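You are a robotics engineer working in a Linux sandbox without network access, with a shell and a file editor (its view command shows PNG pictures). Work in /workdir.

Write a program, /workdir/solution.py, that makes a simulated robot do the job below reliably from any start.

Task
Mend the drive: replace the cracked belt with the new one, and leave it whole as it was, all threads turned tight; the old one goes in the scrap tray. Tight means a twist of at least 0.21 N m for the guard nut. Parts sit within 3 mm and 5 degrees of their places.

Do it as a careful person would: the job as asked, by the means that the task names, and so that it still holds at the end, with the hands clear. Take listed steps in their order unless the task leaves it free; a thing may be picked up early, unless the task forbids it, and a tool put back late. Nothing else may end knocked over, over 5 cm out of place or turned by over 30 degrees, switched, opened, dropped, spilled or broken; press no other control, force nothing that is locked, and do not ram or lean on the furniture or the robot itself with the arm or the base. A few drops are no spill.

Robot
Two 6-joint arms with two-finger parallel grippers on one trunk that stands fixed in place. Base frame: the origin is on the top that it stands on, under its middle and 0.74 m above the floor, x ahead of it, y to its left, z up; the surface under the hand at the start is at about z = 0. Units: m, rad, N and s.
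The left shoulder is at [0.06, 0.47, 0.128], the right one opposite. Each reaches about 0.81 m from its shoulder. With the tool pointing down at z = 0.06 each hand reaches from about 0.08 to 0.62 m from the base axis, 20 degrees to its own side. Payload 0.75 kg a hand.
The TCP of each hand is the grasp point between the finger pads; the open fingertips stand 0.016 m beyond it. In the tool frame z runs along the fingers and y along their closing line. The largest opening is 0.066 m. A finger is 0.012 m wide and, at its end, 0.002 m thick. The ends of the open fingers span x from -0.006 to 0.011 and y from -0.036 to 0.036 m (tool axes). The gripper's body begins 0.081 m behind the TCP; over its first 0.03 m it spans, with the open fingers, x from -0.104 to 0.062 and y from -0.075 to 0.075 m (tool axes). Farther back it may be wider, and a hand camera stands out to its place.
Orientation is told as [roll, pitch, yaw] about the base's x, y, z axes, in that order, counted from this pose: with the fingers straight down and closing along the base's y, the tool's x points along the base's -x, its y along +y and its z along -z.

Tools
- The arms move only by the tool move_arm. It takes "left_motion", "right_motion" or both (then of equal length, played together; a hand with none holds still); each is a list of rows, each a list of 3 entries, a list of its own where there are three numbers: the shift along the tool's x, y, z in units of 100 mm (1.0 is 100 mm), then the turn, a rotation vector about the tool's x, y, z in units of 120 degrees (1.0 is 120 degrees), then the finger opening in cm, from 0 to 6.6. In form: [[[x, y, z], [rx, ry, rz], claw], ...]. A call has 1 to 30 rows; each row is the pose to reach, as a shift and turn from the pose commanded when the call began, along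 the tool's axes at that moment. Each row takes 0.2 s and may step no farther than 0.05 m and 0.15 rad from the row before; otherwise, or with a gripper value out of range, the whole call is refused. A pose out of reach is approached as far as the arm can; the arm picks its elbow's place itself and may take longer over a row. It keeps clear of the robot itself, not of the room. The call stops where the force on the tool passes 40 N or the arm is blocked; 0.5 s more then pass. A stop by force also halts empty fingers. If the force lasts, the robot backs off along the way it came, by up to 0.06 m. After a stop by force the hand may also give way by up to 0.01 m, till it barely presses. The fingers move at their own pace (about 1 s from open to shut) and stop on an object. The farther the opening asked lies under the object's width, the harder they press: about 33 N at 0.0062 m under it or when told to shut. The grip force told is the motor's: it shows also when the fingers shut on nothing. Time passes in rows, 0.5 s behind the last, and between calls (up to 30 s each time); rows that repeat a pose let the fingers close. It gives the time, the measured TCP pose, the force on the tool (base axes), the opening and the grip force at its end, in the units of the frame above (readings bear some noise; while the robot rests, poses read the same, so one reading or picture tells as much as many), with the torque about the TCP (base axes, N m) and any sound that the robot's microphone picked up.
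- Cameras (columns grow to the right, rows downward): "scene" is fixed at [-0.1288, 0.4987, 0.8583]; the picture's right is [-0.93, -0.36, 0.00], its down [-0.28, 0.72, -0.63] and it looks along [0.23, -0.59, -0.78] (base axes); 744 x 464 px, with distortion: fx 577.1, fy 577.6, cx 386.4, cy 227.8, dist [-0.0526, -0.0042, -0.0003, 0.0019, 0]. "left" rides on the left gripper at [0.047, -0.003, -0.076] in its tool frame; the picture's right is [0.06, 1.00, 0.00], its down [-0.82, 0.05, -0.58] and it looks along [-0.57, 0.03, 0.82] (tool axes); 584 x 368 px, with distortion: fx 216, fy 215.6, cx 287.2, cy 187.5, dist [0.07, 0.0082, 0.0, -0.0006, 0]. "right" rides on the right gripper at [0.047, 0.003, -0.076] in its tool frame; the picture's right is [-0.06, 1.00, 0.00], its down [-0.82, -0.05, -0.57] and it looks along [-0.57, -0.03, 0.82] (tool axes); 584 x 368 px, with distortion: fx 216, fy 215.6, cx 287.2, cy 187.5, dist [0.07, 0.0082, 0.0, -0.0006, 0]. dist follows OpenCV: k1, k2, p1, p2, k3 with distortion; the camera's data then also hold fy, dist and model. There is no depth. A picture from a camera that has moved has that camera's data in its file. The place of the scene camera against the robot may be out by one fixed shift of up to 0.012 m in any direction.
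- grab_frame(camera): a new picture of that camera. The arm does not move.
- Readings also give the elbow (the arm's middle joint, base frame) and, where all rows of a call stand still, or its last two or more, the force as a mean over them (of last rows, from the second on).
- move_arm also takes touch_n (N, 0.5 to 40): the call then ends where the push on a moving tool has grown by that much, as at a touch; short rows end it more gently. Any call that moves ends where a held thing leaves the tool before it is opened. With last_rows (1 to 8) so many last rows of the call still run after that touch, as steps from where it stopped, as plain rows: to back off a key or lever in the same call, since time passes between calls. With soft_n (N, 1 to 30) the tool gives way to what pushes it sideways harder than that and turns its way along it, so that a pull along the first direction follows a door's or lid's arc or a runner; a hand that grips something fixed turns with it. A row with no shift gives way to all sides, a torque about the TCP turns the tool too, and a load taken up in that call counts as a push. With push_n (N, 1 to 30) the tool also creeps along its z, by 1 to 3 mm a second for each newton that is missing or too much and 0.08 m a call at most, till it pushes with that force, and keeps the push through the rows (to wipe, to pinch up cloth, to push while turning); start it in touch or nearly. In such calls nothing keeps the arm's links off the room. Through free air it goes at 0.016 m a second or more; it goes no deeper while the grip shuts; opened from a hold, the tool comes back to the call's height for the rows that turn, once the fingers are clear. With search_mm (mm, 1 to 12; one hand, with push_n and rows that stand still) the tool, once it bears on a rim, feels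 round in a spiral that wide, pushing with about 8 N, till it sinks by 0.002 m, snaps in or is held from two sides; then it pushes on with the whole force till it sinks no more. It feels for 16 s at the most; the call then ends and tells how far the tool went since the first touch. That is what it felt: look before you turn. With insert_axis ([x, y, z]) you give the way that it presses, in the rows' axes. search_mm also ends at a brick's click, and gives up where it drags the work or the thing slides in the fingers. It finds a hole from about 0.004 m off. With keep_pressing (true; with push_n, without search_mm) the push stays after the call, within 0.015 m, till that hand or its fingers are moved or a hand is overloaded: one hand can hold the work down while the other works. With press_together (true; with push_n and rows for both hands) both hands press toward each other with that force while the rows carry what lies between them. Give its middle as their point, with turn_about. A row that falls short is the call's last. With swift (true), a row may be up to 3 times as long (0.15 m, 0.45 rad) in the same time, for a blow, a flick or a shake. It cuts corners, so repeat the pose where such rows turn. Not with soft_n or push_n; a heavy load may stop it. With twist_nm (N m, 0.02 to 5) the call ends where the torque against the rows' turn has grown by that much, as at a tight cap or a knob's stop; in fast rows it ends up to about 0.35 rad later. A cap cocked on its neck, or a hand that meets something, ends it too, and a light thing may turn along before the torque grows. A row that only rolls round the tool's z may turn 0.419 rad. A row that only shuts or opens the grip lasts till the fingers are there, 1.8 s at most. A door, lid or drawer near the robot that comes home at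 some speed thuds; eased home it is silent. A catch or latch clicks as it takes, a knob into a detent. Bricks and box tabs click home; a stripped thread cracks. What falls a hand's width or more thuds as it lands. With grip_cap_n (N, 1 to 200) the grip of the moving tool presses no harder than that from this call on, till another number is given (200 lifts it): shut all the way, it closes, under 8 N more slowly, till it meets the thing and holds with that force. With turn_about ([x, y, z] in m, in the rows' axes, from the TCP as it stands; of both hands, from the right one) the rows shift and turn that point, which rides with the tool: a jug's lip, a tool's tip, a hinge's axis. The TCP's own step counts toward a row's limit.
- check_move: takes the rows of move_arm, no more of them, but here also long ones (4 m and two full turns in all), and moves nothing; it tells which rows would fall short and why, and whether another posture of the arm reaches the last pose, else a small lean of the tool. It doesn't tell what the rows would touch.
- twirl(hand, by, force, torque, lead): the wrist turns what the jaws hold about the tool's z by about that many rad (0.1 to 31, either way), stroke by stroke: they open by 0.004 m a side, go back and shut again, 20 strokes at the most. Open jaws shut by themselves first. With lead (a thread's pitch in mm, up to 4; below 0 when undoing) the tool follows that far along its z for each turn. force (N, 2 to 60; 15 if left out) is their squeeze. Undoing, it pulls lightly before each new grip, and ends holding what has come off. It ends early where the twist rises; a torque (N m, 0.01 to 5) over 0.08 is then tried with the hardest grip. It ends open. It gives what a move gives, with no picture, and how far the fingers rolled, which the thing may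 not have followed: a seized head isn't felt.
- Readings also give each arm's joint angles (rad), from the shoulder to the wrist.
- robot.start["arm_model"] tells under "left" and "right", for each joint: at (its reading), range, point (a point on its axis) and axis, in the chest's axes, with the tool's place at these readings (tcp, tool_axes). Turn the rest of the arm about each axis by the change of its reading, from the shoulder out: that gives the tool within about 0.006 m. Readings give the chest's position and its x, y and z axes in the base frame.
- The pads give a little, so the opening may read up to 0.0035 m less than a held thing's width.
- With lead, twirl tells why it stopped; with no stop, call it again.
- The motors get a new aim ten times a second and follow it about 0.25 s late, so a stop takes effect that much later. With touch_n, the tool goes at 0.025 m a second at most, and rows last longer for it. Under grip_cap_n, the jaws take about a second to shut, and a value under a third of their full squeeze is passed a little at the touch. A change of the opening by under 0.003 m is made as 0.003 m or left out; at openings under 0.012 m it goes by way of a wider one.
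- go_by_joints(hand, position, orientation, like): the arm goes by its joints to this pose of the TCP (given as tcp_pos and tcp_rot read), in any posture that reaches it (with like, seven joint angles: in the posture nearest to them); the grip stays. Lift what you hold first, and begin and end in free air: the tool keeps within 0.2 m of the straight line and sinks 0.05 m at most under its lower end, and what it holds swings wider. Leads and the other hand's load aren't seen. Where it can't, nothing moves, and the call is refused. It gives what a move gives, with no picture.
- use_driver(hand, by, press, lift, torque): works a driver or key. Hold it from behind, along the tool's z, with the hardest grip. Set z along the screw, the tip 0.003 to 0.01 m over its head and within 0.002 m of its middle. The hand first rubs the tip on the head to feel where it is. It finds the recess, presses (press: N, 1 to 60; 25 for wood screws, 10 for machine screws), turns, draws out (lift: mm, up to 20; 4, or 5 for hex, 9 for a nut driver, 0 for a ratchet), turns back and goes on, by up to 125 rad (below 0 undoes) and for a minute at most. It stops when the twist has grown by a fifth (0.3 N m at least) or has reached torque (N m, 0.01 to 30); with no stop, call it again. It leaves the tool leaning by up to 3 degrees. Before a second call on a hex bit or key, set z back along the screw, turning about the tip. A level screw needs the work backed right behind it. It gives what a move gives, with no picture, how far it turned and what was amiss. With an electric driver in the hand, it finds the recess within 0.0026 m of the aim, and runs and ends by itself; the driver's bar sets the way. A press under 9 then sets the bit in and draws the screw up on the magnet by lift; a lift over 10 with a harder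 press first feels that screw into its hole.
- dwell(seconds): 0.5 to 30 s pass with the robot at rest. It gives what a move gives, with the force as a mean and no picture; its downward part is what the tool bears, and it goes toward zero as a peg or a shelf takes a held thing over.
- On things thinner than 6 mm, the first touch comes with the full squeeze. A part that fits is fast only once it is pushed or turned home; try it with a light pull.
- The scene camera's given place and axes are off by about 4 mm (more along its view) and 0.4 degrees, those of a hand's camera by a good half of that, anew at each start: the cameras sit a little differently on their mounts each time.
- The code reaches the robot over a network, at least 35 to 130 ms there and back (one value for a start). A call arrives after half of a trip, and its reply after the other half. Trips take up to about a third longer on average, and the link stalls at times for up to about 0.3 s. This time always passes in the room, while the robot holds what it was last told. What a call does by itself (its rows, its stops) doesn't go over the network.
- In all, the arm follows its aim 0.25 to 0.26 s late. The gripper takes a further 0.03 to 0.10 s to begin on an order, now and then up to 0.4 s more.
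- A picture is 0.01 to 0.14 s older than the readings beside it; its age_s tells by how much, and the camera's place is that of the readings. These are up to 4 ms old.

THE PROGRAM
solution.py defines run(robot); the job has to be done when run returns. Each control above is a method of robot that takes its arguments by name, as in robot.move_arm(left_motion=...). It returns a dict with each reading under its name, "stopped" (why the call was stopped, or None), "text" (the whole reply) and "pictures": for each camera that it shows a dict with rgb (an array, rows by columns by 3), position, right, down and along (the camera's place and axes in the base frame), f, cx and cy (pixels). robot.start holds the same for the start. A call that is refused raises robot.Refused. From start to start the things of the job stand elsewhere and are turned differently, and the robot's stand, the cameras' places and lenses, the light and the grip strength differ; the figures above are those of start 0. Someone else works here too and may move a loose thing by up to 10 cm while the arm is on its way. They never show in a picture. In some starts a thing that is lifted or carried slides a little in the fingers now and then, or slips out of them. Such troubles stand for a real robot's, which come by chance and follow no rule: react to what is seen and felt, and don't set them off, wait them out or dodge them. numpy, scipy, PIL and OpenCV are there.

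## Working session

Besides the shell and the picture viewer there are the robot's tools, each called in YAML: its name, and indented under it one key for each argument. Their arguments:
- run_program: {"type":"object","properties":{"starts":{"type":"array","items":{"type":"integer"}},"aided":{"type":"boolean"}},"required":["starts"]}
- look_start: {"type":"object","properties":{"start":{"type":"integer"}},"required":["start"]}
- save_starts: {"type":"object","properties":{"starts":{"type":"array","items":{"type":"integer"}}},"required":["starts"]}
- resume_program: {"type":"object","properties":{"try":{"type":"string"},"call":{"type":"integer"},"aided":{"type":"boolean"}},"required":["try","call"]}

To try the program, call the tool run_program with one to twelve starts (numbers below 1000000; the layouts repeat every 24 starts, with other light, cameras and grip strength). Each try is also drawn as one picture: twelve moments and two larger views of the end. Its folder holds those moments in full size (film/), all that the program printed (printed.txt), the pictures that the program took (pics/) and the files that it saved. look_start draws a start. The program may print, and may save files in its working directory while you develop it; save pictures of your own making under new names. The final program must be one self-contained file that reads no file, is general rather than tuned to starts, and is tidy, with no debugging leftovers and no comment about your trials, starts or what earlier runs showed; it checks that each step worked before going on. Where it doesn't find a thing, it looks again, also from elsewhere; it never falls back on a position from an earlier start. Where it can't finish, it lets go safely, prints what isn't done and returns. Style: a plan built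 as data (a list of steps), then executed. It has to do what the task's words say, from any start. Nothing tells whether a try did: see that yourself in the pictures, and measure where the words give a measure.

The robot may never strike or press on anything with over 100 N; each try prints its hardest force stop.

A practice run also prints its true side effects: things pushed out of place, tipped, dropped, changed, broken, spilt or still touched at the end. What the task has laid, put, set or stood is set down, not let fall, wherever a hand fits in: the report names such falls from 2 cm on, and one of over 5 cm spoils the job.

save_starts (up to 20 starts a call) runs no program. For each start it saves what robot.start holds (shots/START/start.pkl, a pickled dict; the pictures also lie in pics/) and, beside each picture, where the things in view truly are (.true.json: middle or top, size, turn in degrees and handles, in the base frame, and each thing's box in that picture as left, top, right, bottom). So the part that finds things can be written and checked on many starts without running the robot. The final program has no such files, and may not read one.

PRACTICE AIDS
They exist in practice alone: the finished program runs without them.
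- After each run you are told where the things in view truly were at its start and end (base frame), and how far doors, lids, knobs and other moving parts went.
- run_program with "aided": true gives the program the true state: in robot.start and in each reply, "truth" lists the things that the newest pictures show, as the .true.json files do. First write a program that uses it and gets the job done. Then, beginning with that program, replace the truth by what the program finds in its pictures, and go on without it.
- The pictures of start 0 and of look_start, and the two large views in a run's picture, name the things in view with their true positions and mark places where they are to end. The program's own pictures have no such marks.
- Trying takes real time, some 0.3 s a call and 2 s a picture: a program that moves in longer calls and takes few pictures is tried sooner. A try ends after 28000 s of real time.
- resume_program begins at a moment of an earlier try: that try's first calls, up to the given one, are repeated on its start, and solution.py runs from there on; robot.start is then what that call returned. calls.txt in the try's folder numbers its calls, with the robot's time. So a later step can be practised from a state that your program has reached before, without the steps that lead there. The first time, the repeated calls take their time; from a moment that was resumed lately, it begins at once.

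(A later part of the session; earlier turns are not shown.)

```bash
cd /workdir && cat src/f_sight.py src/g_bench.py
```

```text
# ---------------------------------------------------------------- seeing

GRID = 4 * MM
CELLS = np.stack(np.meshgrid(np.arange(-0.3, 0.7, GRID), np.arange(-0.75, 0.75, GRID), indexing="ij"), -1)
GOOD_SHARE = 0.7


def top_view(picture, values, z, placed, paint=None):
    """A map of a picture's values on the level plane z.

    It is nan where the fingers or placed shapes show, but for what lies under the plane and has another paint.
    """
    coarse = np.stack(np.meshgrid(np.arange(1.5, picture.width, 4), np.arange(1.5, picture.height, 4)), -1)
    eye, rays = picture.camera[:3, 3], picture.rays(coarse)
    distance, painted = cast(placed, eye, rays)
    covered = np.isfinite(distance) & ((eye[2] + distance * rays[:, 2] > z) | (painted == paint))
    covered = cv2.resize(np.float32(covered).reshape(coarse.shape[:2]), picture.rgb.shape[1::-1]) + picture.hidden
    values = np.where(cv2.dilate(covered, np.ones((9, 9))) > 0.5, np.nan, values).astype(np.float32)
    return picture.sample(picture.project(np.dstack([CELLS, np.full(CELLS.shape[:2], z)])), values, np.nan)


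def likenesses(picture, shape, paint, z, placed, allowed=1.0):
    """The level poses at height z where a picture shows most of a paint on a shape and least around it."""
    seen = top_view(picture, paints(picture.image)[..., paint], z + shape.middle[2], placed, paint)
    size = int(shape.radius / GRID) + 8
    across = np.arange(-2 * size, 2 * size + 1) * GRID / 2
    outside = heights([(shape, np.eye(4))], np.stack(np.meshgrid(across, across, indexing="ij"), -1)) == 0
    apart = ndimage.distance_transform_edt(outside) * GRID / 2
    yaws, scores = np.arange(0, 360, 6) if shape.radius > 0.06 else [0], []
    for yaw in yaws:
        turned = ndimage.rotate(apart, yaw, reshape=False, order=1, cval=1)[::2, ::2]
        on, off = [band / band.sum() for band in (turned < 3 * MM, (turned > 11 * MM) & (turned < 26 * MM))]
        scores.append(cv2.filter2D(np.nan_to_num(seen), -1, on) - cv2.filter2D(np.nan_to_num(seen, nan=0.3), -1, off))
    scores, best = np.array(scores) * allowed, []
    while len(best) < 3 and scores.max() > 0.15:
        k, i, j = np.unravel_index(scores.argmax(), scores.shape)
        best.append(flat(*CELLS[i, j], z, yaws[k] * DEG))
        alike = np.abs(wrap(np.array(yaws) - yaws[k], 360)) < 60
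        scores[alike] *= length(CELLS - CELLS[i, j]) > 0.04
    return best


class Scene:
    """The bodies on the table, and how pictures correct what is known of them."""

    def __init__(self):
        self.belief = Belief()
        self.bodies = []

    def add(self, kind, *details):
        self.bodies.append(kind(self.belief, *details))
        return self.bodies[-1]

    def known(self, but=()):
        return [body for body in self.bodies if body.is_placed() and body not in but]

    def placed(self, but=()):
        return [(body.shape, body.pose()) for body in self.known(but)]

    def match(self, arm, picture, wanted, rough=(), needed=()):
        """Correct the belief by those wanted bodies that the picture shows about where they should be.

        Returns the share of the outline found of each. Nothing is corrected unless the needed ones are among them.
        """
        wanted = [body for body in wanted if body.is_placed()]
        while wanted:
            mean, cov, seen = fit(self.belief, arm, picture, self.known(), wanted, [b for b in rough if b in wanted])
            misfits = [body for body, (size, share) in seen.items() if size > 15 and share < GOOD_SHARE]
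            worst = min(misfits, key=lambda body: seen[body][1], default=None)
            if worst in needed or any(seen[body][0] < 40 for body in needed):
                break
            if worst is None:
                self.belief.mean, self.belief.cov = mean, cov
                return {body: share for body, (size, share) in seen.items() if size > 15}
            wanted.remove(worst)
        picture.camera = arm.eye()
        return {}


# ---------------------------------------------------------------- where there is room

HOVER = 35 * MM
HIGHEST = 0.31
CLUTTER_HEIGHT = 0.28
# The cost of coming within so many mm above and beside known and unknown things.
SOLID_MARGINS = [(5, 0, 0), (1, 5, 8), (0.3, 10, 16), (0.1, 18, 28)]
CLUTTER_MARGINS = [(0.5, 10, 0), (0.2, 15, 20), (0.05, 15, 48)]


def grown(values, radius):
    size = 2 * round(radius / GRID) + 1
    return cv2.dilate(values.astype(np.float32), cv2.getStructuringElement(cv2.MORPH_ELLIPSE, (size, size)))


def cell_of(points):
    index = ((points[..., :2] - CELLS[0, 0]) / GRID + 0.5).astype(int)
    return np.clip(index[..., 0], 0, CELLS.shape[0] - 1), np.clip(index[..., 1], 0, CELLS.shape[1] - 1)


def hand_probes(claw, load=None, held=None):
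    """Points on a hand with open fingers, and on a load that it holds."""
    finger = FINGER.probes + [0, claw / 2, 0]
    return np.vstack([PALM.probes, finger, finger * [1, -1, 1]] + ([apply(held, load.shape.probes)] if load else []))


def strain(arm, T):
    """How awkward a tool pose is for an arm; infinite where it cannot work."""
    _, reach, _, _, _, swing = arm.polar(T)
    stretch = max(arm.stretch(T), arm.stretch(raised(T, HOVER)))
    if stretch > 0.592 or reach < 0.15 or abs(swing) > 166 * DEG:
        return np.inf
    return 2 * ramp(stretch, 0.44, 0.592) ** 2 + 2 * ramp(reach, 0.24, 0.15) ** 2 + 0.1 * swing ** 2 + tilt(T)


class Bench(Scene):
    """The scene with a map of the table: where it is blank, and where unknown things stand."""

    def __init__(self):
        super().__init__()
        self.clutter = np.zeros(CELLS.shape[:2])
        self.blank = self.clutter > 0

    def map_table(self, pictures):
        votes = np.zeros((3, *CELLS.shape[:2]))
        for picture in pictures:
            grey, top = picture.image.mean(-1), picture.image.max(-1)
            grain = np.abs(cv2.GaussianBlur(grey, (0, 0), 1) - cv2.GaussianBlur(grey, (0, 0), 3)) / (grey + 0.1)
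            blank = (grey > 0.42) & (picture.image.min(-1) > 0.85 * top) & (grain < 0.022)
            floor = (picture.image[..., 1] > 1.15 * picture.image[..., 0]) & (grey < 0.5)
            seen = top_view(picture, blank + 2.0 * floor, 0, self.placed())
            slant = length(CELLS - picture.camera[:2, 3]) / picture.camera[2, 3]
            votes += np.array([np.abs(seen - 1) < 0.3, seen > 1.7, np.isfinite(seen)]) * (slant < 1.7) / (1 + slant ** 2) ** 2
        floor, blank = votes[1] > 0.5 * votes[2], votes[0] > 0.65 * votes[2]
        floor = grown(ndimage.binary_opening(floor, iterations=4), 16 * MM) > 0
        known = grown(heights(self.placed(), CELLS), 12 * MM) > 0
        patches, _ = ndimage.label((votes[2] > 0) & ~blank & ~floor & ~known)
        large = np.bincount(patches.ravel()) > 40
        clutter = -grown(-grown((patches > 0) & large[patches], 44 * MM), 36 * MM) > 0
        self.blank = ((votes[2] > 0) | known) & ~floor & ~clutter
        self.clutter = np.minimum(4 * GRID * ndimage.distance_transform_edt(clutter), CLUTTER_HEIGHT)

    def hazard(self, but=()):
        """A function that tells how near probes on the tool come to anything, at each of some tool poses."""
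        solid = heights(self.placed(but), CELLS)
        layers = [(weight, grown(np.where(tops > 0, tops + above * MM, -1), beside * MM))
                  for tops, margins in ((solid, SOLID_MARGINS), (self.clutter, CLUTTER_MARGINS))
                  for weight, above, beside in margins]

        def rate(poses, probes):
            points = probes @ np.swapaxes(poses[:, :3, :3], 1, 2) + poses[:, None, :3, 3]
            cells = cell_of(points)
            touches = [(weight, (points[..., 2] < tops[cells]).sum(1)) for weight, tops in layers]
            return sum(weight * np.log2(1 + count) / 2 for weight, count in touches) + 5 * (points[..., 2] < -2 * MM).any(1)
        return rate

    def route(self, arm, goal):
        """The polar corners of a short way to goal that keeps clear of everything."""
        start, end = arm.polar(arm.pose()), arm.polar(goal)
        rate = self.hazard([arm.load])
        probes = hand_probes(max(arm.claw, arm.gap), arm.load, arm.load and inv(arm.pose()) @ arm.load.pose())
        low, routes = max(start[2], end[2]), []
        for z, first, last, detour, turned in product(np.arange(low, max(low, HIGHEST) + 0.02, 0.03), (0, 0.3), (1, 0.7),
                                                      (0, -0.07, 0.07), (0.5, 0, 1)):
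            corners = start + np.outer([first, 0.5, last, 1], end - start)
            corners[:3, 2] = z
            corners[1, 1] = max(corners[1, 1] + detour, 0.18)
            corners[:3, 5] = start[5] + (end - start)[5] * np.interp([first, 0.5, last], [0, 0.5, 1], [0, turned, 1])
            corners[:3, 5] += (turned != 0.5) * (start[0] + (end - start)[0] * turned - corners[:3, 0]) * [0, 1, 0]
            poses = arm.way(corners, 25 * MM)
            if arm.stretch(poses).max() < max(0.595, arm.stretch(poses[0])) + MM and np.abs(corners[:, 5]).max() < 172 * DEG:
                routes.append((len(poses) * 0.1 + rate(poses, probes).sum(), corners))
        if not routes:
            raise Trouble(f"the {arm.side} arm has no way there")
        return min(routes, key=lambda route: route[0])[1]

    def easiest(self, choices, but, claw, load=None):
        """The choice with the least strain and hazard among (choice, arm, tool poses, extra cost)."""
        rate, rated = self.hazard(but), []
        for choice, arm, poses, extra in choices:
            probes = hand_probes(claw, load, load and inv(arm.pose()) @ load.pose())
            cost = extra + sum(strain(arm, T) for T in poses)
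            if np.isfinite(cost):
                rated.append((cost + rate(np.array(poses), probes).sum(), choice))
        if not rated:
            raise Trouble("no hand reaches there")
        return min(rated, key=lambda entry: entry[0])[1]

    def parking(self, arm, part, grip, reserved=()):
        """A blank place on the table for a part, as near to where it is as there is room."""
        taken = heights(self.placed([part]) + list(reserved), CELLS) > 0
        room = np.minimum(ndimage.distance_transform_edt(~taken), ndimage.distance_transform_edt(self.blank) + 3) * GRID
        spots = CELLS[::3, ::3][room[::3, ::3] > 30 * MM]
        spots = spots[np.abs(length(spots - arm.shoulder[:2]) - 0.33) < 0.15]
        crowded = ramp(ndimage.distance_transform_edt(self.clutter < 0.03)[cell_of(spots)] * GRID, 0.14, 0.04)
        now, choices = part.pose(), []
        for turn in np.arange(-90, 91, 15) * DEG if part.span else [0]:
            yaw = heading(now) + turn
            free = room[cell_of(spots[:, None] + apply(flat(yaw=yaw), part.shape.probes)[:, :2])].min(1)
            cost = 4 * length(spots - now[:2, 3]) + 0.3 * abs(turn) + 2 * ramp(free, 40 * MM, 18 * MM) ** 2
            cost += 2 * crowded
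            for k in np.flatnonzero(free > 18 * MM):
                facing = yaw if part.span else arm.polar(flat(*spots[k]))[0]
                choices.append((cost[k], flat(*spots[k], 0, facing)))
        choices.sort(key=lambda choice: choice[0])
        return self.easiest([(T, arm, [T @ grip], cost) for cost, T in choices[:600]], [part], part.claw)
```

```bash
cd /workdir && sed -n 1,330p src/h_job.py
```

```text
# ---------------------------------------------------------------- the job

REST = np.array([0, 0.25, HIGHEST, 0, 0, 0])
TABLE_MIDDLE = flat(0.15)
HIGH_VIEWS = [(0.22, 0.28, 0), (0.30, 0.29, 80), (0.30, 0.29, -80)]
LOW_VIEWS = [(0.28, 0.19, 30), (0.36, 0.19, -25), (0.45, 0.18, 0)]
PULLEY_VIEWS = [(0.28, 0.18, 0), (0.36, 0.17, 0), (0.3, 0.2, 30)]
SHELVES = np.array([0, 8, 18, 50, 108]) * MM
SLIDES = [(1, 0), (3, 0), (3, -10 * DEG), (3, 10 * DEG), (3, -20 * DEG), (3, 20 * DEG)]
NUDGES = np.array([[0, 0], [0, 0], [0, 1.5], [0, -1.5], [1.5, 0], [-1.5, 0]]) * MM
SMALL_END = flat(PULLEYS["small"][0] * MM)
PITCH = 1.25 * MM
THREAD = 5.6 * 2 * np.pi
FREE_NUT = 7 * MM
TIGHT = 0.21


class Job(Bench):
    def __init__(self, robot):
        super().__init__()
        self.arms = [Arm(robot, self.belief, side) for side in ("left", "right")]
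        self.add(Body, "stand", STAND).put(None, np.eye(4), np.zeros(6))
        self.drive, self.wheels = self.add(Part, "drive", DRIVE), self.add(Body, "pulleys", WHEELS)
        self.guard = self.add(Guard, "guard", GUARD).belongs(self.drive, 0, 90).mount()
        self.nuts = [self.add(Nut, name, NUT).belongs(self.drive, x, 108).mount()
                     for name, x in (("first nut", -STUD_X), ("second nut", STUD_X))]
        self.flanges = [self.add(Flange, size + " flange", FLANGES[size]).belongs(self.wheels, x, 73).mount()
                        for size, (x, _) in PULLEYS.items()]
        self.old_belt = self.add(Belt, "cracked belt", BELT).belongs(self.wheels, 0, 56).mount()
        self.new_belt = self.add(NewBelt, "new belt", BELT).belongs(self.wheels, 0, 56)
        self.tray = self.add(Tray, "scrap tray", TRAY)
        self.near, self.far = self.arms
        self.bad_views = []

    def named(self, name):
        return next(body for body in self.bodies if body.name == name)

    # ---- looking

    def landmarks(self):
        mounted = [part for part in (self.guard, *self.nuts) if part.parent is part.owner]
        if self.guard not in mounted:
            mounted = [part for part in (*self.flanges, self.old_belt, self.new_belt) if part.parent is part.owner]
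        return [self.drive, *mounted]

    def look(self, arm, *parts, rough=(), picture=None):
        """Correct the belief by a picture; returns how well it shows the parts, or 0 if they are not there."""
        others = [body for body in self.landmarks() if body not in parts]
        shares = self.match(arm, picture or arm.picture(), [*parts, *others], rough, parts)
        return min(shares[body] for body in parts or shares) if shares else 0

    def guess(self, arm, picture, part, parent, seat, sigma):
        """Try whether a picture shows a part at about some place."""
        part.put(parent, seat, part.doubt(sigma))
        if not self.look(arm, part, picture=picture):
            part.parent = part.seat = None
        return part.is_placed()

    def spot(self, arm, picture, part, levels=(0.0,), allowed=True):
        """Seek a part in a picture, lying on one of some levels."""
        placed = self.placed([part])
        support = heights(placed, CELLS)
        for z in levels:
            here = allowed & (np.abs(support - z) < MM) & (length(CELLS - arm.pose()[:2, 3]) < 0.3)
            for T in likenesses(picture, part.shape, part.paint, z, placed, here) if here.any() else []:
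                if self.guess(arm, picture, part, None, T, spread(10, 0, 0, 6)):
                    return True
        return False

    def spot_drive(self, arm, picture):
        nearby = length(CELLS - arm.pose()[:2, 3]) < 0.3
        for T in likenesses(picture, GUARD, YELLOW, self.guard.place[2, 3], self.placed(), nearby):
            self.drive.put(None, T @ inv(self.guard.place), spread(50, 0, 0, 10))
            if self.look(arm, self.guard, rough=[self.drive, self.guard], picture=picture):
                return True
            self.drive.seat = None
        return False

    def sweep(self, around=None):
        """Bring a hand to one viewpoint after another, first those near a place."""
        views = [(arm, arm.cartesian([[-side * bearing * DEG, reach, 0.3, 0, 0, swing * DEG]]))
                 for arm, side in zip(self.arms, (1, -1)) if not arm.load for bearing in (100, 70, 40, 10, -30)
                 for reach, swing in ((0.22, 0), (0.34, 70), (0.34, -70), (0.42, 0))]
        if around is not None:
            views.sort(key=lambda view: length(apply(view[1][0], [-0.05, 0, 0.3]) - around))
        for arm, view in views:
            if self.hazard()(view, hand_probes(arm.claw))[0] < 0.5:
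                self.travel(arm, view[0])
                yield arm

    def find(self, part):
        """Look for a part whose place is not known, from more and more viewpoints and in a growing circle."""
        if part.is_placed():
            return
        for number, arm in enumerate(self.sweep(part.last_place)):
            picture = arm.picture()
            if part.last_place is None:
                self.spot(arm, picture, part)
            elif not (part.is_near_home(part.last_place)
                      and self.guess(arm, picture, part, part.owner, part.place, spread(1.5, 5, 3, 1))):
                circle = length(CELLS - part.last_place[:2]) < 0.13 + 0.02 * number
                self.spot(arm, picture, part, SHELVES, circle & (self.clutter < 0.05))
            if part.is_placed():
                return
        raise Trouble(f"the {part.name} is nowhere to be seen")

    def sees(self, arm, part):
        picture = arm.picture()
        return self.look(arm, part, picture=picture) or self.look(arm, part, rough=[part], picture=picture)

    def confirm(self, arm, part, loose=False):
        """Make sure that a part is where it should be; if not, a loose one has to be found anew."""
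        if not self.sees(arm, part):
            self.bad_views.append(arm.pose())
            if loose or not part.parent:
                part.lose()
            raise Trouble(f"the {part.name} is not where it was")

    def sees_load(self, arm):
        """Measure anew how the load lies in the fingers; False if it cannot be made out."""
        part, picture, belief = arm.load, arm.picture(), self.belief
        before = best = part.seat, belief.mean, belief.cov
        record = 0
        for scale, lean in SLIDES:
            if record < 0.8:
                part.seat, belief.mean, belief.cov = before
                part.slide(scale, lean)
                share = self.look(arm, part, picture=picture)
                if share > record + 0.1:
                    record, best = share, (part.seat, belief.mean, belief.cov)
        part.seat, belief.mean, belief.cov = best
        return record > 0

    def check_load(self, arm):
        if not self.sees_load(arm):
            raise Trouble(f"the {arm.load.name} does not lie in the fingers as it should")

    # ---- moving

    def go(self, arm, goal, pace, **options):
        self.pass_along(arm, [arm.polar(goal)], pace=pace, **options)

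    def pass_along(self, arm, corners, **options):
        if not arm.move(corners, **options):
            raise Trouble(f"the {arm.side} arm was stopped: {arm.stopped}")

    def travel(self, arm, goal):
        for other in self.arms:
            if other is not arm and length(other.polar(other.pose()) - REST) > 0.2:
                self.pass_along(other, self.route(other, other.cartesian([REST])[0]))
        self.pass_along(arm, self.route(arm, goal))

    def hop(self, arm, goal):
        """Go to a polar pose at the greater of the two heights."""
        corners = np.array([arm.polar(arm.pose()), goal, goal])
        corners[:2, 2] = corners[:, 2].max()
        self.pass_along(arm, corners)

    def rise(self, arm, height, pace=5 * MM):
        """Draw the tool straight up, as far as the arm reaches."""
        goal = raised(arm.pose(), height)
        while arm.stretch(goal) > 0.598 and goal[2, 3] > arm.pose()[2, 3] + 2 * MM:
            goal = raised(goal, -2 * MM)
        for _ in range(4):
            self.go(arm, goal, pace, wound=0)
            if arm.pose()[2, 3] > goal[2, 3] - 6 * MM:
                return
        raise Trouble(f"the {arm.side} arm does not come up")

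    def sink(self, arm, goal, force=10, lowest=-5 * MM, until=lambda: False):
        """Lower the tool along goal's vertical till it bears with that force; returns how high over goal it is."""
        aim = arm.aim()[2, 3] - goal[2, 3]
        while True:
            height = arm.pose()[2, 3] - goal[2, 3]
            lag = height - aim
            if arm.force[2] > force and lag > 0.5 * MM or lag > 15 * MM or height < lowest or until():
                return height
            aim -= 3.5 * MM if height > 3 * MM else 2 * MM
            if not arm.feel([raised(goal, aim)]):
                return arm.pose()[2, 3] - goal[2, 3]

    # ---- handling

    def reach_for(self, part, arms, goals=lambda grip: []):
        """Set the open fingers round a part, with a grip that also suits the poses that goals gives for it."""
        self.find(part)
        choices = []
        for arm, grip, turn in product(arms, part.grips, part.turns):
            T = spun(part.pose() @ grip, turn)
            failed = sum(length(offset(T, view) * [1, 1, 0, 0.03, 0.03, 0.03]) < 0.02 for view in self.bad_views)
            choices.append(((arm, grip, turn), arm, [T, *goals(grip)], 4 * abs(turn) * (part.span > 0) + failed))
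        arm, grip, turn = self.easiest(choices, [part, self.old_belt, self.wheels], part.claw)

        def target():
            return spun(part.pose() @ grip, turn)

        arm.claw = part.claw
        self.travel(arm, raised(target(), HOVER))
        self.confirm(arm, part)
        self.go(arm, raised(target(), 0.6 * HOVER), 8 * MM)
        self.go(arm, target(), 6 * MM)
        for _ in range(2):
            arm.trim(target(), 1.2 * MM, 2.5 * MM if isinstance(part, Belt) else 1.3 * MM)
            self.confirm(arm, part)
            if length(offset(target(), arm.pose())[:2]) < 2.5 * MM:
                break
        return arm, grip, turn

    def pick_up(self, arm, part, grip, turn):
        arm.set_claw(0)
        if not 0.5 * part.width < arm.gap < part.width + 3 * MM:
            self.bad_views.append(arm.pose())
            self.open_and_rise(arm, part)
            raise Trouble(f"the fingers did not get hold of the {part.name}")
        tool = arm.pose()
        slip = offset(inv(tool) @ spun(part.pose(), turn, tool[:3, 3]) @ grip)
        part.put(arm, nudge(slip * [1, 0, 1, 0, 1, 0]) @ inv(grip), part.doubt(IN_HAND / 2))
        arm.load, part.grip = part, grip
        self.rise(arm, 40 * MM)
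        self.check_load(arm)

    def take(self, part, arms, goals=lambda grip: []):
        """Grip a part and lift it clear; returns the arm that has it."""
        if part.parent not in self.arms:
            arm, grip, turn = self.reach_for(part, arms, goals)
            self.pick_up(arm, part, grip, turn)
        return part.parent

    def open_and_rise(self, arm, part):
        arm.load = None
        arm.set_claw(part.claw)
        self.rise(arm, HOVER, 8 * MM)

    def let_go(self, arm, parent, z, sigma):
        """Open the fingers, leaving the load level on its support, and see where it has come to lie."""
        part = arm.load
        arm.relax()
        T = part.pose() if parent is None else inv(parent.pose()) @ part.pose()
        part.put(parent, flat(*T[:2, 3], z, heading(T)), part.doubt(sigma))
        self.open_and_rise(arm, part)
        if not self.sees(arm, part):
            self.rise(arm, HOVER, 8 * MM)
            self.confirm(arm, part, loose=True)

    def tool_for(self, arm, T):
        """The tool's pose that puts its load at T."""
        return T @ inv(arm.load.pose()) @ arm.pose()

    def set_down(self, arm, place, parent=None, hover=HOVER):
        self.travel(arm, self.tool_for(arm, raised(place(), hover)))
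        seen = self.sees_load(arm)
        if parent:
            self.confirm(arm, parent)
        if seen:
            self.go(arm, self.tool_for(arm, raised(place(), 8 * MM)), 8 * MM)
        if self.sink(arm, self.tool_for(arm, place()), 6) > 6 * MM and seen:
            self.blank = self.blank & (length(CELLS - place()[:2, 3]) > 0.04)
            raise Trouble(f"something is in the way of the {arm.load.name}")
        self.let_go(arm, parent, place()[2, 3], spread(2, 0, 0, 2))

    def park(self, arm):
        part, reserved = arm.load, []
        if self.guard.parent is self.drive:
            facing = min(Guard.grips, key=lambda grip: strain(arm, self.guard.pose() @ grip))
            reserved = [(GUARD, self.parking(arm, self.guard, facing))]
        spot = self.parking(arm, part, inv(part.pose()) @ arm.pose(), reserved)
        self.set_down(arm, lambda: spot)

    def line_up(self, arm, goal, side, along, lean):
        """Bring the load to where goal says, measuring it in the fingers on the way."""
        self.check_load(arm)
        self.go(arm, goal(), 7 * MM)
        for _ in range(2):
            arm.trim(goal(), side, along, 2.5 * MM, lean)
            self.check_load(arm)
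            if length(offset(goal(), arm.pose())[:2]) < 1.5 * min(side, along):
                return

    def back_out(self, arm):
        arm.relax()
        self.rise(arm, arm.load.entry + 12 * MM - arm.load.off_home()[2])

    def insert(self, arm, rest=0.0):
        """Lower the load onto its pin or pins till it is at rest over its place; returns the tool's pose there."""
        part = arm.load
        turn = self.easiest([(turn, arm, [self.tool_for(arm, spun(part.home(), turn))], 0) for turn in part.turns],
                            [part], part.claw)

        def goal(shift, height):
            return self.tool_for(arm, spun(part.home(), turn) @ flat(*shift, height))

        self.travel(arm, goal(NUDGES[0], part.entry + 25 * MM))
        for shift in NUDGES:
            self.line_up(arm, lambda: goal(shift, part.entry + 4 * MM), part.play, part.play, 1.2 * DEG)
            self.sink(arm, goal(shift, rest))
            self.sees_load(arm)
            if part.over_home() < rest + 0.35 * (part.entry - rest):
                return goal(shift, rest)
            self.back_out(arm)
        raise Trouble(f"the {part.name} does not go into its place")

    def leave_at_home(self, arm):
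        """Let go of a fitted part and check that it sits in its place."""
        part = arm.load
        self.let_go(arm, part.owner, part.place[2, 3], spread(0.7, 2, 1.5, 0.5))
        if part.over_home() > 0.45 * part.entry:
            raise Trouble(f"the {part.name} does not sit in its place")
        part.mount()

    def spin(self, arm, nut, angle, **options):
        """Turn a nut by about an angle, stroke by stroke; ends with open fingers, or early where it is stopped."""
        shut, clear = nut.width - 9 * MM, nut.width + 9 * MM
        room = arm.roll_room()[::int(np.sign(angle))]
        stroke = room[1] - room[0]
        arm.roll([(room[0], 0, nut.claw)])
        for left in range(int(np.ceil(angle / stroke)), 0, -1):
            advance = stroke / (2 * np.pi) * PITCH
            arm.roll([(0, 0, shut), (stroke, advance, shut)], **options)
            stopped = arm.stopped
            arm.roll([(0, 0, clear)] + [(-stroke, 0, clear)] * (left > 1 and not stopped))
            if stopped:
                return

    def tighten(self, arm, nut):
        """Turn a nut on in small steps till it resists enough; returns the twist that it has taken."""
        def twist():
            return -arm.torque @ arm.pose()[:3, 2]
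```

```bash
cd /workdir && sed -n 331,600p src/h_job.py; cat dev/b.sh dev/src.sh dev/hooks.py dev/again.py
```

```text
        arm.roll([(arm.roll_room().mean() - 50 * DEG, 0, nut.width + 9 * MM)])
        idle, twists = [], [0, 0]
        for _ in range(4):
            arm.roll([(5 * DEG, 0, arm.claw)] * 2)
            idle.append(twist())
        arm.set_claw(0)
        while len(twists) < 16 and np.mean(twists[-2:]) < TIGHT + 0.07:
            arm.roll([(5 * DEG, 0, 0)] * 2)
            twists.append(twist() - np.mean(idle))
        arm.roll([(-2 * DEG, 0, 0), (-2 * DEG, 0, nut.width + 9 * MM)])
        return np.convolve(twists, [0.5, 0.5]).max()

    # ---- the steps

    def survey(self):
        """Find the drive, the tray and the new belt, learn both arms' errors from them, and map the table."""
        views = []

        def record(arm):
            views.append((arm, arm.picture()))
            arm.find_mount([picture for other, picture in views if other is arm])
            views[-1][1].camera = arm.eye()
            return views[-1][1]

        def study(arm, rough=()):
            picture = record(arm)
            if self.look(arm, rough=rough, picture=picture):
                for part in (self.tray, self.new_belt):
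                    if not part.is_placed():
                        self.spot(arm, picture, part)

        def draw_map():
            for arm, picture in views:
                picture.camera = arm.pose(joints=picture.joints) @ arm.mount
            self.map_table([picture for _, picture in views])

        for arm, side in zip(self.arms, (1, -1)):
            for swing in (70, -60):
                self.hop(arm, REST + [0, 0, 0, 0, 0, side * swing * DEG])
                record(arm)
        for arm in self.arms:
            if not self.drive.is_placed():
                self.hop(arm, arm.viewpoint(TABLE_MIDDLE, *HIGH_VIEWS[0]))
                self.spot_drive(arm, record(arm))
        if not (self.drive.is_placed() or any(self.spot_drive(arm, record(arm)) for arm in self.sweep())):
            raise Trouble("the drive is nowhere to be seen")
        self.near, self.far = sorted(self.arms, key=lambda arm: arm.stretch(self.drive.pose()))
        for arm in (self.near, self.far):
            for k, details in enumerate(HIGH_VIEWS):
                self.hop(arm, arm.viewpoint(self.drive.pose(), *details))
                study(arm, [] if k else [self.drive, self.guard])
            self.hop(arm, arm.viewpoint(self.drive.pose(), *HIGH_VIEWS[0]))
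        draw_map()
        for arm, details in product((self.far, self.near), LOW_VIEWS):
            self.travel(arm, arm.cartesian([arm.viewpoint(self.drive.pose(), *details)])[0])
            study(arm)
        self.find(self.tray)
        self.find(self.new_belt)
        draw_map()

    def unscrew(self, nut):
        self.find(nut)
        if nut.parent is self.drive:
            arm, grip, _ = self.reach_for(nut, [self.near])
            for _ in range(3):
                self.spin(arm, nut, -(THREAD + np.pi) * max(0, 1 - nut.off_home()[2] / FREE_NUT) - np.pi)
                arm.roll([(arm.roll_room().mean(), 0, nut.claw)])
                nut.put(self.drive, raised(nut.place, FREE_NUT), spread(0.3, 3, 0.5, 0))
                self.confirm(arm, nut)
                if nut.off_home()[2] > FREE_NUT - 0.8 * MM:
                    break
            turn = heading(arm.pose()) - heading(nut.pose() @ grip)
            arm.trim(spun(nut.pose() @ grip, turn), 1 * MM, 1 * MM)
            self.pick_up(arm, nut, grip, turn)
        self.take_off(nut)

    def take_off(self, part):
        self.park(self.take(part, self.arms))

    def inspect_pulleys(self):
        """Find out which way round the pulleys sit."""
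        for details in PULLEY_VIEWS:
            self.travel(self.near, self.near.cartesian([self.near.viewpoint(self.drive.pose(), *details)])[0])
            picture = self.near.picture()
            for yaw in (0, np.pi):
                self.wheels.put(self.drive, flat(yaw=yaw), np.zeros(6))
                if self.look(self.near, *self.flanges, picture=picture):
                    return
        raise Trouble("the pulleys are not where they should be")

    def scrap(self, belt):
        def place(grip, yaw):
            """The belt's pose in the tray, with room for the outer finger."""
            return self.tray.pose() @ flat(0, 0, 8 * MM, yaw) @ flat(0, -12 * MM * np.sign(grip[1, 3]))

        def easier(grip, arms):
            return min((0, np.pi), key=lambda yaw: min(strain(arm, place(grip, yaw) @ grip) for arm in arms))

        self.find(self.tray)
        arm = self.take(belt, self.arms, lambda grip: [place(grip, easier(grip, self.arms)) @ grip])
        yaw = easier(belt.grip, [arm])
        self.set_down(arm, lambda: place(belt.grip, yaw), self.tray, 55 * MM)

    def fit_belt(self, belt):
        """Dip the belt's small end round its pulley, draw it snug there, and lower the large end."""
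        arm = self.take(belt, self.arms, lambda grip: [belt.home() @ grip] * 2)

        def goal(x, y, z, pitch):
            """The tool's pose with the belt's small end so many mm off its place, and pitched there in degrees."""
            off = nudge([x * MM, y * MM, z * MM, 0, pitch * DEG, 0])
            return self.tool_for(arm, belt.home() @ SMALL_END @ off @ inv(SMALL_END))

        def pull():
            return arm.force @ belt.home()[:3, 0]

        self.travel(arm, goal(0, 0, 39, 0))
        for y in (0, 0, 1.5, -1.5):
            self.line_up(arm, lambda: goal(7, y, 23, 7), 0.6 * MM, 2.5 * MM, 0.9 * DEG)
            self.sink(arm, goal(7, y, 9, 7), lowest=2 * MM)
            arm.feel([goal(4, y, 9, 7)])
            drag = max(pull(), 3)
            for x in np.arange(2.5, -6, -1.5):
                if not arm.feel([goal(x, y, 9, 7)]) or pull() > drag + 5:
                    break
            arm.relax()
            self.check_load(arm)
            x, y, z = (inv(belt.home() @ SMALL_END) @ belt.pose() @ SMALL_END)[:3, 3] / MM
            if z < 16 and abs(x) < 5:
                arm.feel([goal(x, y, 8, 5.5), goal(x, y, 4, 2.5)], 1.2 * MM)
                if self.work_down(arm, goal(x, y, 0, 0)):
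                    return self.leave_at_home(arm)
            self.back_out(arm)
        raise Trouble(f"the {belt.name} does not go over the pulleys")

    def work_down(self, arm, goal):
        """Press the hooked belt down, swinging it about the small pulley till it drops round the large one."""
        centre = (arm.load.home() @ SMALL_END)[:3, 3]
        for swing in np.array([0, 2, 4]) * DEG:
            if swing:
                pressing = raised(goal, arm.aim()[2, 3] - goal[2, 3])
                arm.feel([spun(pressing, angle, centre) for angle in (swing, -swing, 0)], 0.4 * MM)
            self.sink(arm, goal)
            self.sees_load(arm)
            if arm.load.over_home() < 10 * MM:
                return True
        return False

    def fit_flange(self, flange):
        arm = self.take(flange, self.arms)
        arm.heard = ""
        self.sink(arm, self.insert(arm), 36, until=lambda: "snap" in arm.heard)
        if "snap" not in arm.heard:
            arm.send([(np.zeros(6), 0)] * 6, push_n=30)
        if "snap" not in arm.heard:
            raise Trouble(f"the {flange.name} does not snap home")
        self.leave_at_home(arm)

    def fit_guard(self, guard):
        arm = self.take(guard, self.arms, lambda grip: [guard.home() @ grip])
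        self.insert(arm)
        self.leave_at_home(arm)

    def screw_on(self, nut):
        self.find(nut)
        if nut.parent is not self.drive or nut.off_home()[2] > FREE_NUT + 3 * MM:
            arm = self.take(nut, [self.near])
            self.insert(arm, FREE_NUT)
            arm.relax()
            nut.put(self.drive, raised(nut.place, FREE_NUT), spread(0.3, 1, 0.5, 0))
            self.open_and_rise(arm, nut)
        arm, _, _ = self.reach_for(nut, [self.near])
        if nut.off_home()[2] > FREE_NUT - 1 * MM:
            self.spin(arm, nut, THREAD - 2.5 * np.pi)
        tight = False
        for _ in range(4):
            if not tight:
                self.spin(arm, nut, 3 * np.pi, twist_nm=0.12, rate=0.25)
                tight = self.tighten(arm, nut) > TIGHT + 0.02
        arm.roll([(arm.roll_room().mean(), 0, nut.claw)])
        nut.put(self.drive, nut.place, spread(0.3, 3, 0.5, 0))
        self.open_and_rise(arm, nut)
        self.confirm(arm, nut, loose=not tight)
        if not tight or nut.off_home()[2] > 2 * MM:
            raise Trouble(f"the {nut.name} is not tight")
        nut.mount()

    def clear_hands(self):
        for arm in self.arms:
            self.travel(arm, arm.cartesian([REST])[0])

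    # ---- when a step fails

    def recover(self):
        """Empty the hands and get them off the work: what is on its pins stays there, anything else is parked."""
        for arm in self.arms:
            part = arm.load
            if part and arm.gap < 0.4 * part.width:
                part.lose()
                arm.load = None
            arm.relax()
            if arm.load and part.is_near_home(part.pose()[:3, 3]) and part.over_home() < part.entry - 3 * MM:
                part.hand_to(part.owner, part.doubt(spread(1, 3, 2, 1)))
                arm.load = None
            if not arm.load:
                arm.set_claw(np.clip(arm.gap + 10 * MM, max(arm.claw, 20 * MM), OPEN))
            if arm.pose()[2, 3] < 0.2:
                self.rise(arm, 30 * MM)
            if arm.load:
                self.park(arm)

    def unload(self):
        """Set down what a hand still holds right where it is."""
        for arm in self.arms:
            if arm.load:
                part = arm.load
                self.sink(arm, raised(arm.pose(), TIP - arm.pose()[2, 3]), 6, 0)
                part.lose()
                self.open_and_rise(arm, part)


PLAN = [("look over the table", Job.survey),
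        ("take off the first nut", Job.unscrew, "first nut"),
        ("take off the second nut", Job.unscrew, "second nut"),
        ("take off the guard", Job.take_off, "guard"),
        ("look at the pulleys", Job.inspect_pulleys),
        ("take off the large flange", Job.take_off, "large flange"),
        ("take off the small flange", Job.take_off, "small flange"),
        ("put the cracked belt in the scrap tray", Job.scrap, "cracked belt"),
        ("fit the new belt", Job.fit_belt, "new belt"),
        ("press on the large flange", Job.fit_flange, "large flange"),
        ("press on the small flange", Job.fit_flange, "small flange"),
        ("put on the guard", Job.fit_guard, "guard"),
        ("screw the first nut tight", Job.screw_on, "first nut"),
        ("screw the second nut tight", Job.screw_on, "second nut"),
        ("take the hands away", Job.clear_hands)]
WAY_OUT = [("empty the hands", Job.recover), ("set down what is held", Job.unload), PLAN[-1]]
TRIES = 5


def attempt(robot, job, step, again=False):
    """Do one step; False if it did not work."""
    title, action, *names = step
    try:
        if again:
            job.recover()
        action(job, *map(job.named, names))
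        return True
    except (Trouble, robot.Refused) as trouble:
        print(f"{title}: {trouble}")
        return False


def carry_out(robot, job, steps):
    for number, step in enumerate(steps):
        if not any(attempt(robot, job, step, again=count > 0) for count in range(TRIES)):
            for last in WAY_OUT:
                attempt(robot, job, last)
            print("Not done: " + "; ".join(title for title, *_ in steps[number:]))
            return
    print("The belt is replaced and the drive is whole again.")


def run(robot):
    carry_out(robot, Job(robot), PLAN)
#!/bin/bash
# usage: b.sh [RUN STEP [STOP [extra.py]]]  -> solution.py with development hooks;  b.sh final -> plain
cd /workdir
if [ "$1" = final ]; then cat src/[a-z]_*.py > solution.py; else
{ dev/src.sh
if [ -n "$1" ] && [ "$1" != - ]; then echo "RESUME = ('$1', '$2')"; grep "^== $2 " runs/$1/dev.txt | head -1 >&2; else echo "RESUME = None"; fi
echo "STOP = ${3:-None}"; [ -n "$4" ] && cat $4; } > solution.py; fi
python3 -m py_compile solution.py
#!/bin/bash
cat /workdir/src/[a-z]_*.py | sed 's/^    in_place = (clear/    picture.fitted = edges, left, clear, shadowed; in_place = (clear/'; cat /workdir/dev/hooks.py


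# ================================================================ development only
import pickle, time, os, sys, traceback
np.set_printoptions(suppress=True, linewidth=200)
DEV = {'out': None, 'log': None, 'job': None, 'overlay': 'bad'}
def say(*a): print(*a, file=DEV['out'] or sys.stdout, flush=True)
def mmdeg(d): return np.r_[d[:3] / MM, d[3:] / DEG].round(1)
def pack(r):
    r = dict(r)
    if r.get('pictures'):
        r['pictures'] = {k: dict(p, rgb=cv2.imencode('.png', np.asarray(p['rgb']), [cv2.IMWRITE_PNG_COMPRESSION, 1])[1]) for k, p in r['pictures'].items()}
    return r
def unpack(r):
    r = dict(r)
    if r.get('pictures'):
        r['pictures'] = {k: dict(p, rgb=cv2.imdecode(p['rgb'], 1)) for k, p in r['pictures'].items()}
    return r
class Log:
    def __init__(s, robot, n=0, keep=True):
        s.r = robot; s.start = robot.start; s.Refused = robot.Refused; s.n = n; s.truth = robot.start.get('truth') or []
        s.clock = robot.start.get('clock', 0); s.file = open('log.pkl', 'wb') if keep else None
        s.write(('start', n, robot.start))
    def write(s, e):
        if s.file: pickle.dump((e[0], e[1], pack(e[2])), s.file); s.file.flush()
    def __getattr__(s, n):
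        if n.startswith('__') or n == 'r': raise AttributeError(n)
        f = getattr(s.r, n)
        def g(**kw):
            r = f(**kw); s.n += 1; s.write((n, kw, r)); s.clock = r.get('clock', s.clock)
            if r.get('truth'): s.truth = r['truth']
            if n != 'grab_frame':
                side = 'left' if 'left_motion' in kw or kw.get('hand') == 'left' else 'right'
                extra = [l for l in r['text'].split('\n') if l and not l.startswith(('left_', 'right_', 'clock', 'chest', 'left j', 'right j', 'stops so far'))]
                who = [f.name for f in traceback.extract_stack() if f.name not in ('g', 'send', 'follow', 'move', 'feel', 'go', 'rise', 'attempt', 'wrapped', 'pass_along')][-2:]
                say('  .%d %.0fs %s %s rows %d' % (s.n, s.clock, '>'.join(who), side[0], len(kw.get(side + '_motion', []))), (np.array(r[side + '_tcp_pos']) * 1000).round(1), 'F', r[side + '_wrist_force'], 'Tz', r[side + '_torque'][2],
                    'gap %.1f' % (r[side + '_finger_gap'] * 1000), ('!! ' + ' | '.join(extra)) if extra else '')
            return r
        return g
def overlay(p, z=2):
    im = cv2.resize(p.rgb, None, fx=z, fy=z, interpolation=cv2.INTER_CUBIC)
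    if hasattr(p, 'fitted'):
        e, s, ok, sh = p.fitted
        for k, u in enumerate(e.pixels):
            col = (0, 255, 255) if ok[k] > .3 and abs(s[k]) < 1.5 else (255, 255, 0) if sh[k] else (0, 0, 255) if ok[k] < .3 else (255, 0, 255)
            cv2.circle(im, tuple((((u + .5) * z - .5) * 16).round().astype(int)), 12, col, -1, cv2.LINE_AA, 4)
    return im
def _kind(name):
    for k in ('guard nut', 'belt guard', 'flange', 'new belt', 'cracked belt', 'scrap tray'):
        if k.split()[-1] == name.split()[-1] and (k.split()[-1] != 'belt' or k == name): return k
def truth_miss(body):
    k = _kind(body.name)
    if not k or not body.is_placed(): return ''
    T = body.pose(); c = apply(T, body.shape.middle)
    ts = [t for t in DEV['log'].truth if k in t['name'] and 'centre' in t]
    if not ts: return ''
    t = min(ts, key=lambda t: length(np.array(t['centre']) - c))
    return ' err%s %.1f tilt %s/%.1f' % (((c - t['centre']) * 1000).round(1), wrap(heading(T) / DEG - t['yaw'], 180) if getattr(body, 'span', 1) else 0, t['tilt'], tilt(T) / DEG)
_fit = fit
def fit(belief, camera, picture, bodies, wanted, rough=()):
    r = _fit(belief, camera, picture, bodies, wanted, rough)
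    picture.count = getattr(picture, 'count', 0) + 1
    bad = any(size > 15 and share < GOOD_SHARE for size, share in r[2].values())
    say('    fit %d.%d %s%s' % (DEV['log'].n, picture.count, camera.side[0], ' rough' if rough else ''), ', '.join('%s %d/%.2f' % (b.name, *v) for b, v in r[2].items()), 'BAD' if bad else '')
    if DEV['overlay'] == 'all' or bad and DEV['overlay'] == 'bad': cv2.imwrite('fit%04d_%d.jpg' % (DEV['log'].n, picture.count), overlay(picture)[..., ::-1])
    return r
_look = Job.look
def _looked(self, arm, *parts, **kw):
    before = arm.pose(); r = _look(self, arm, *parts, **kw)
    say('    look %.2f' % r, 'arm', mmdeg(offset(arm.pose(), before)), '|'.join(p.name + truth_miss(p) + (' off%s' % mmdeg(p.off_home()) if getattr(p, 'owner', None) and p.is_placed() and p.owner.is_placed() and length(p.off_home()[:2]) < .03 else '') for p in parts))
    return r
Job.look = _looked
_trim = Arm.trim
def _trimmed(self, goal, *a, **kw):
    e = mmdeg(offset(self.pose(), goal)); r = _trim(self, goal, *a, **kw)
    say('    trim', r, e, '->', mmdeg(offset(self.pose(), goal))); return r
Arm.trim = _trimmed
class _P(pickle.Pickler):
    def persistent_id(s, o):
        if isinstance(o, Log): return 'ROBOT'
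        if isinstance(o, (type, Shape)):
            for k, v in globals().items():
                if v is o and (isinstance(o, Shape) or getattr(o, '__module__', '') == __name__): return k
            for k, v in FLANGES.items():
                if v is o: return 'FLANGES ' + k
class _U(pickle.Unpickler):
    def persistent_load(s, k): return s.robot if k == 'ROBOT' else FLANGES[k[8:]] if k.startswith('FLANGES ') else globals()[k]
def dump_state(o, path):
    with open(path, 'wb') as f: _P(f, 2).dump(o)
def load_state(path, robot=None):
    u = _U(open(path, 'rb')); u.robot = robot; return u.load()
def _step(k, title, action):
    def wrapped(job, *a):
        log = DEV['log']; t0 = time.process_time(); DEV['step'] = k
        say('== %02d %s (call %d, %.0f s)' % (k, title, log.n, log.clock))
        if log.file and not os.path.exists('state%02d.pkl' % k): dump_state((log.n, job), 'state%02d.pkl' % k)
        try: action(job, *a)
        except Trouble as e:
            say('!! TROUBLE', title, e); raise
        say('   cpu %.1f' % (time.process_time() - t0))
    return wrapped
PLAN = [(s[0], _step(k, s[0], s[1]), *s[2:]) for k, s in enumerate(PLAN)]
_recover = Job.recover
def _recovered(self):
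    say('== recover (call %d)' % DEV['log'].n)
    try: _recover(self)
    except Trouble as e:
        say('!! TROUBLE recover', e); raise
Job.recover = _recovered
_take = Job.take
def _taken(self, *a):
    r = _take(self, *a); name = 'state%02dt.pkl' % DEV['step']
    if DEV['log'].file and not os.path.exists(name):
        dump_state((DEV['log'].n, self), name); say('== %02dt taken (call %d)' % (DEV['step'], DEV['log'].n))
    return r
Job.take = _taken
def run(robot, keep=True):
    if keep: DEV['out'] = open('dev.txt', 'w')
    DEV['log'] = log = Log(robot, keep=keep)
    try:
        if RESUME:
            log.n, job = load_state('/workdir/runs/%s/state%s.pkl' % RESUME, log)
        else:
            job = Job(log)
        DEV['job'] = job
        if 'main' in globals(): return main(job)
        carry_out(log, job, PLAN[int(RESUME[1][:2]) if RESUME else 0:STOP])
    except Exception:
        say(traceback.format_exc()); print(traceback.format_exc()[-700:])
    finally:
        say('== end (call %d, %.0f s)' % (log.n, log.clock))
"""Replay a run's log through the present sources: again.py RUN [STEP [STOP]]"""
import sys, glob, pickle, os
src = os.popen('/workdir/dev/src.sh').read()
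exec(compile(src, 'src', 'exec'))
def entries(run):
    f = open('/workdir/runs/%s/log.pkl' % run, 'rb'); out = []
    while True:
        try: out.append(pickle.load(f))
        except EOFError: return out
class Diverged(Exception): pass
class Fake:
    class Refused(Exception): pass
    def __init__(s, run, call=None):
        s.log = entries(run); s.first = s.log[0][1]; s.k = 0 if call is None else call - s.first; s.start = unpack(s.log[s.k][2])
    def next(s, n):
        s.k += 1
        if s.k >= len(s.log) or s.log[s.k][0] != n: raise Diverged('%s at %d' % (n, s.k + s.first))
        return unpack(s.log[s.k][2])
    def move_arm(s, **kw): return s.next('move_arm')
    def grab_frame(s, **kw): return s.next('grab_frame')
    def dwell(s, **kw): return s.next('dwell')
def state(run, step):
    n, job = load_state('/workdir/runs/%s/state%s.pkl' % (run, step), None)
    log = DEV['log'] = Log(Fake(run, n), n, keep=False)
    for a in job.arms: a.robot = log
    job.__dict__.setdefault('bad_views', [])
    return job
if __name__ == '__main__':
    os.makedirs('/tmp/again', exist_ok=True); os.chdir('/tmp/again')
    for f in glob.glob('*.jpg'): os.remove(f)
    DEV['overlay'] = 'all'
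    job = state(sys.argv[1], sys.argv[2]); step = int(sys.argv[2][:2])
    try: carry_out(DEV['log'], job, PLAN[step:int(sys.argv[3]) if len(sys.argv) > 3 else step + 1])
    except Diverged as e: print('diverged', e)
```

```bash
cd /workdir && for s in 00 01 03 07 08t 11 12; do echo "--- $s"; ( timeout 300 python3 dev/again.py 021_start4 $s 2>&1 | tail -8 | cut -c1-220 ); done
```

```text
--- 00
  File "src", line 1627, in carry_out
  File "src", line 1627, in <genexpr>
  File "src", line 1618, in attempt
  File "src", line 1733, in wrapped
  File "src", line 1412, in survey
  File "src", line 1392, in record
  File "src", line 680, in picture
KeyError: 'left'
--- 01
  .69 201s park>set_down r rows 6 [ 272.2 -323.7   27.9] F [0.0, -0.5, 3.2] Tz 0.03 gap 28.7 
  .70 202s set_down>sink r rows 3 [ 272.  -324.6   24.1] F [0.3, 0.3, 2.9] Tz -0.03 gap 28.7 
  .71 204s set_down>sink r rows 3 [ 272.  -324.7   22.3] F [-0.6, 0.1, 2.6] Tz 0.01 gap 28.7 
  .72 205s set_down>sink r rows 3 [ 272.7 -324.5   20.9] F [0.6, -0.9, 8.2] Tz 0.02 gap 28.7 
  .73 206s set_down>sink r rows 3 [ 272.7 -324.5   20.8] F [0.0, -1.4, 8.5] Tz 0.01 gap 28.7 
  .74 207s let_go>relax r rows 2 [ 272.  -323.7   20.7] F [0.4, 1.4, 3.0] Tz 0.01 gap 44.7 
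  .75 209s open_and_rise>set_claw r rows 1 [ 271.2 -323.5   52.9] F [-0.2, 0.5, -3.5] Tz -0.01 gap 44.7 
diverged move_arm at 76
--- 03
  .123 315s take>reach_for r rows 6 [ 176.7 -103.7  131.7] F [0.4, 1.6, 3.0] Tz 0.03 gap 35.7 
    trim True [ 0.3 -0.2  1.8  0.2 -0.1 -0. ] -> [ 0.3 -0.2  1.8  0.2 -0.1 -0. ]
    fit 124.1 r guard 679/0.96, drive 0/0.00 
    look 0.96 arm [-0.2  0.1 -0.1  0.   0.1  0. ] guard err[ 0.9  2.5 -0.1] 2.7 tilt 0/0.0 off[ 0.1 -0.  -0.1 -0.  -0.  -0. ]
  .125 316s pick_up>set_claw r rows 1 [ 176.5 -103.9  130.5] F [-1.7, -1.6, 5.6] Tz 0.08 gap 13.6 
  .126 319s take>pick_up r rows 11 [ 177.1 -102.7  148.4] F [0.7, 2.0, -5.5] Tz -0.02 gap 13.6 
  .127 320s take>pick_up r rows 7 [ 177.1 -101.9  164.1] F [0.1, 0.1, -7.1] Tz 0.04 gap 13.6 
diverged move_arm at 128
--- 07
    look 0.99 arm [-0.4  1.   0.8  0.1 -0.1 -0.1] scrap tray err[-15.6   5.6  -0.5] 3.0 tilt 0/0.0
  .193 430s scrap>set_down l rows 9 [180.9 216.7  32.5] F [-0.2, 0.2, 3.0] Tz 0.03 gap 2.0 
  .194 432s set_down>sink l rows 6 [179.9 218.1  26.9] F [0.1, 0.3, 2.4] Tz 0.05 gap 2.0 
  .195 433s set_down>sink l rows 3 [180.5 217.7  26.7] F [-2.0, 1.3, 11.7] Tz 0.02 gap 2.0 
  .196 434s let_go>relax l rows 2 [180.4 217.7  26.6] F [-2.9, 0.5, 13.7] Tz 0.07 gap 2.0 
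  .197 435s let_go>relax l rows 2 [180.6 215.6  27.1] F [-0.2, -3.5, 6.0] Tz 0.11 gap 19.7 
  .198 437s let_go>relax l rows 2 [181.4 218.1  59. ] F [0.3, 0.6, -5.1] Tz -0.07 gap 20.0 
diverged move_arm at 199
--- 08t
  .228 480s fit_belt>sink r rows 3 [152.9 -95.8  95.1] F [0.1, 0.9, 1.8] Tz 0.03 gap 2.0 
  .229 482s <genexpr>>fit_belt r rows 5 [ 152.4 -104.    88.9] F [2.7, 9.5, -0.9] Tz 0.06 gap 2.0 
  .230 485s <genexpr>>fit_belt r rows 2 [ 152.7 -106.5   80.4] F [1.5, 5.5, 2.3] Tz 0.07 gap 2.0 
  .231 486s <genexpr>>fit_belt r rows 2 [ 153.3 -106.8   78.3] F [1.0, 6.0, 3.2] Tz 0.09 gap 2.0 
  .232 488s <genexpr>>fit_belt r rows 2 [ 153.3 -106.8   78.2] F [-0.2, 2.5, 7.3] Tz 0.05 gap 2.0 
  .233 489s <genexpr>>fit_belt r rows 2 [ 153.3 -106.8   78.1] F [-1.6, 0.1, 11.3] Tz 0.08 gap 2.3 
  .234 490s <genexpr>>fit_belt r rows 2 [ 153.3 -106.6   77.8] F [-1.8, -3.9, 22.7] Tz 0.03 gap 2.3 
diverged move_arm at 235
--- 11
  .325 609s insert>sink r rows 3 [ 175.7 -103.2  130.8] F [0.4, -0.5, 0.7] Tz -0.04 gap 13.6 
  .326 610s insert>sink r rows 3 [ 175.7 -103.2  130.7] F [-0.7, 0.7, 14.3] Tz -0.01 gap 13.6 
    fit 327.1 r guard 469/0.97, drive 0/0.00, large flange 0/0.00, small flange 0/0.00, new belt 0/0.00 
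    look 0.97 arm [0. 0. 0. 0. 0. 0.] guard err[1.5 3.  0.2] 2.6 tilt 0/0.2 off[-0.1  0.9  0.2 -0.2 -0.   0.1]
  .328 612s let_go>relax r rows 2 [ 175.6 -103.2  130.7] F [1.4, 1.8, 7.9] Tz 0.02 gap 13.6 
  .329 613s let_go>relax r rows 2 [ 174.7 -103.6  129.7] F [0.4, 3.3, 2.6] Tz -0.01 gap 35.7 
  .330 615s open_and_rise>set_claw r rows 1 [ 174.9 -101.7  161.6] F [-0.2, 0.1, -3.9] Tz -0.03 gap 35.7 
diverged move_arm at 331
--- 12
  .349 642s insert>sink r rows 3 [ 174.2 -214.   137.1] F [-2.1, -1.2, 17.0] Tz 0.0 gap 28.7 
    fit 350.1 r first nut 110/1.00, drive 187/0.98, guard 412/1.00 
    look 1.00 arm [ 0.4 -0.1  0.1 -0.   0.1 -0.1] first nut err[6.8 2.9 0.7] 0.0 tilt 0/1.1 off[ -0.2  -0.4   7.7   0.9  -0.8 -59.9]
  .351 644s screw_on>relax r rows 2 [ 174.2 -214.   137.1] F [-2.6, -4.6, 9.4] Tz -0.01 gap 28.7 
  .352 644s screw_on>relax r rows 2 [ 174.1 -214.   135.8] F [-1.0, -0.8, 2.2] Tz -0.03 gap 44.7 
  .353 646s open_and_rise>set_claw r rows 1 [ 174.3 -213.6  168.3] F [0.6, 1.1, -2.3] Tz 0.03 gap 44.7 
  .354 651s screw_on>open_and_rise r rows 7 [ 172.9 -214.6  168.7] F [1.4, 4.9, 0.6] Tz 0.0 gap 44.7 
diverged move_arm at 355
```

```bash
cd /workdir && dev/b.sh - 0
```

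```text
(no output)
```

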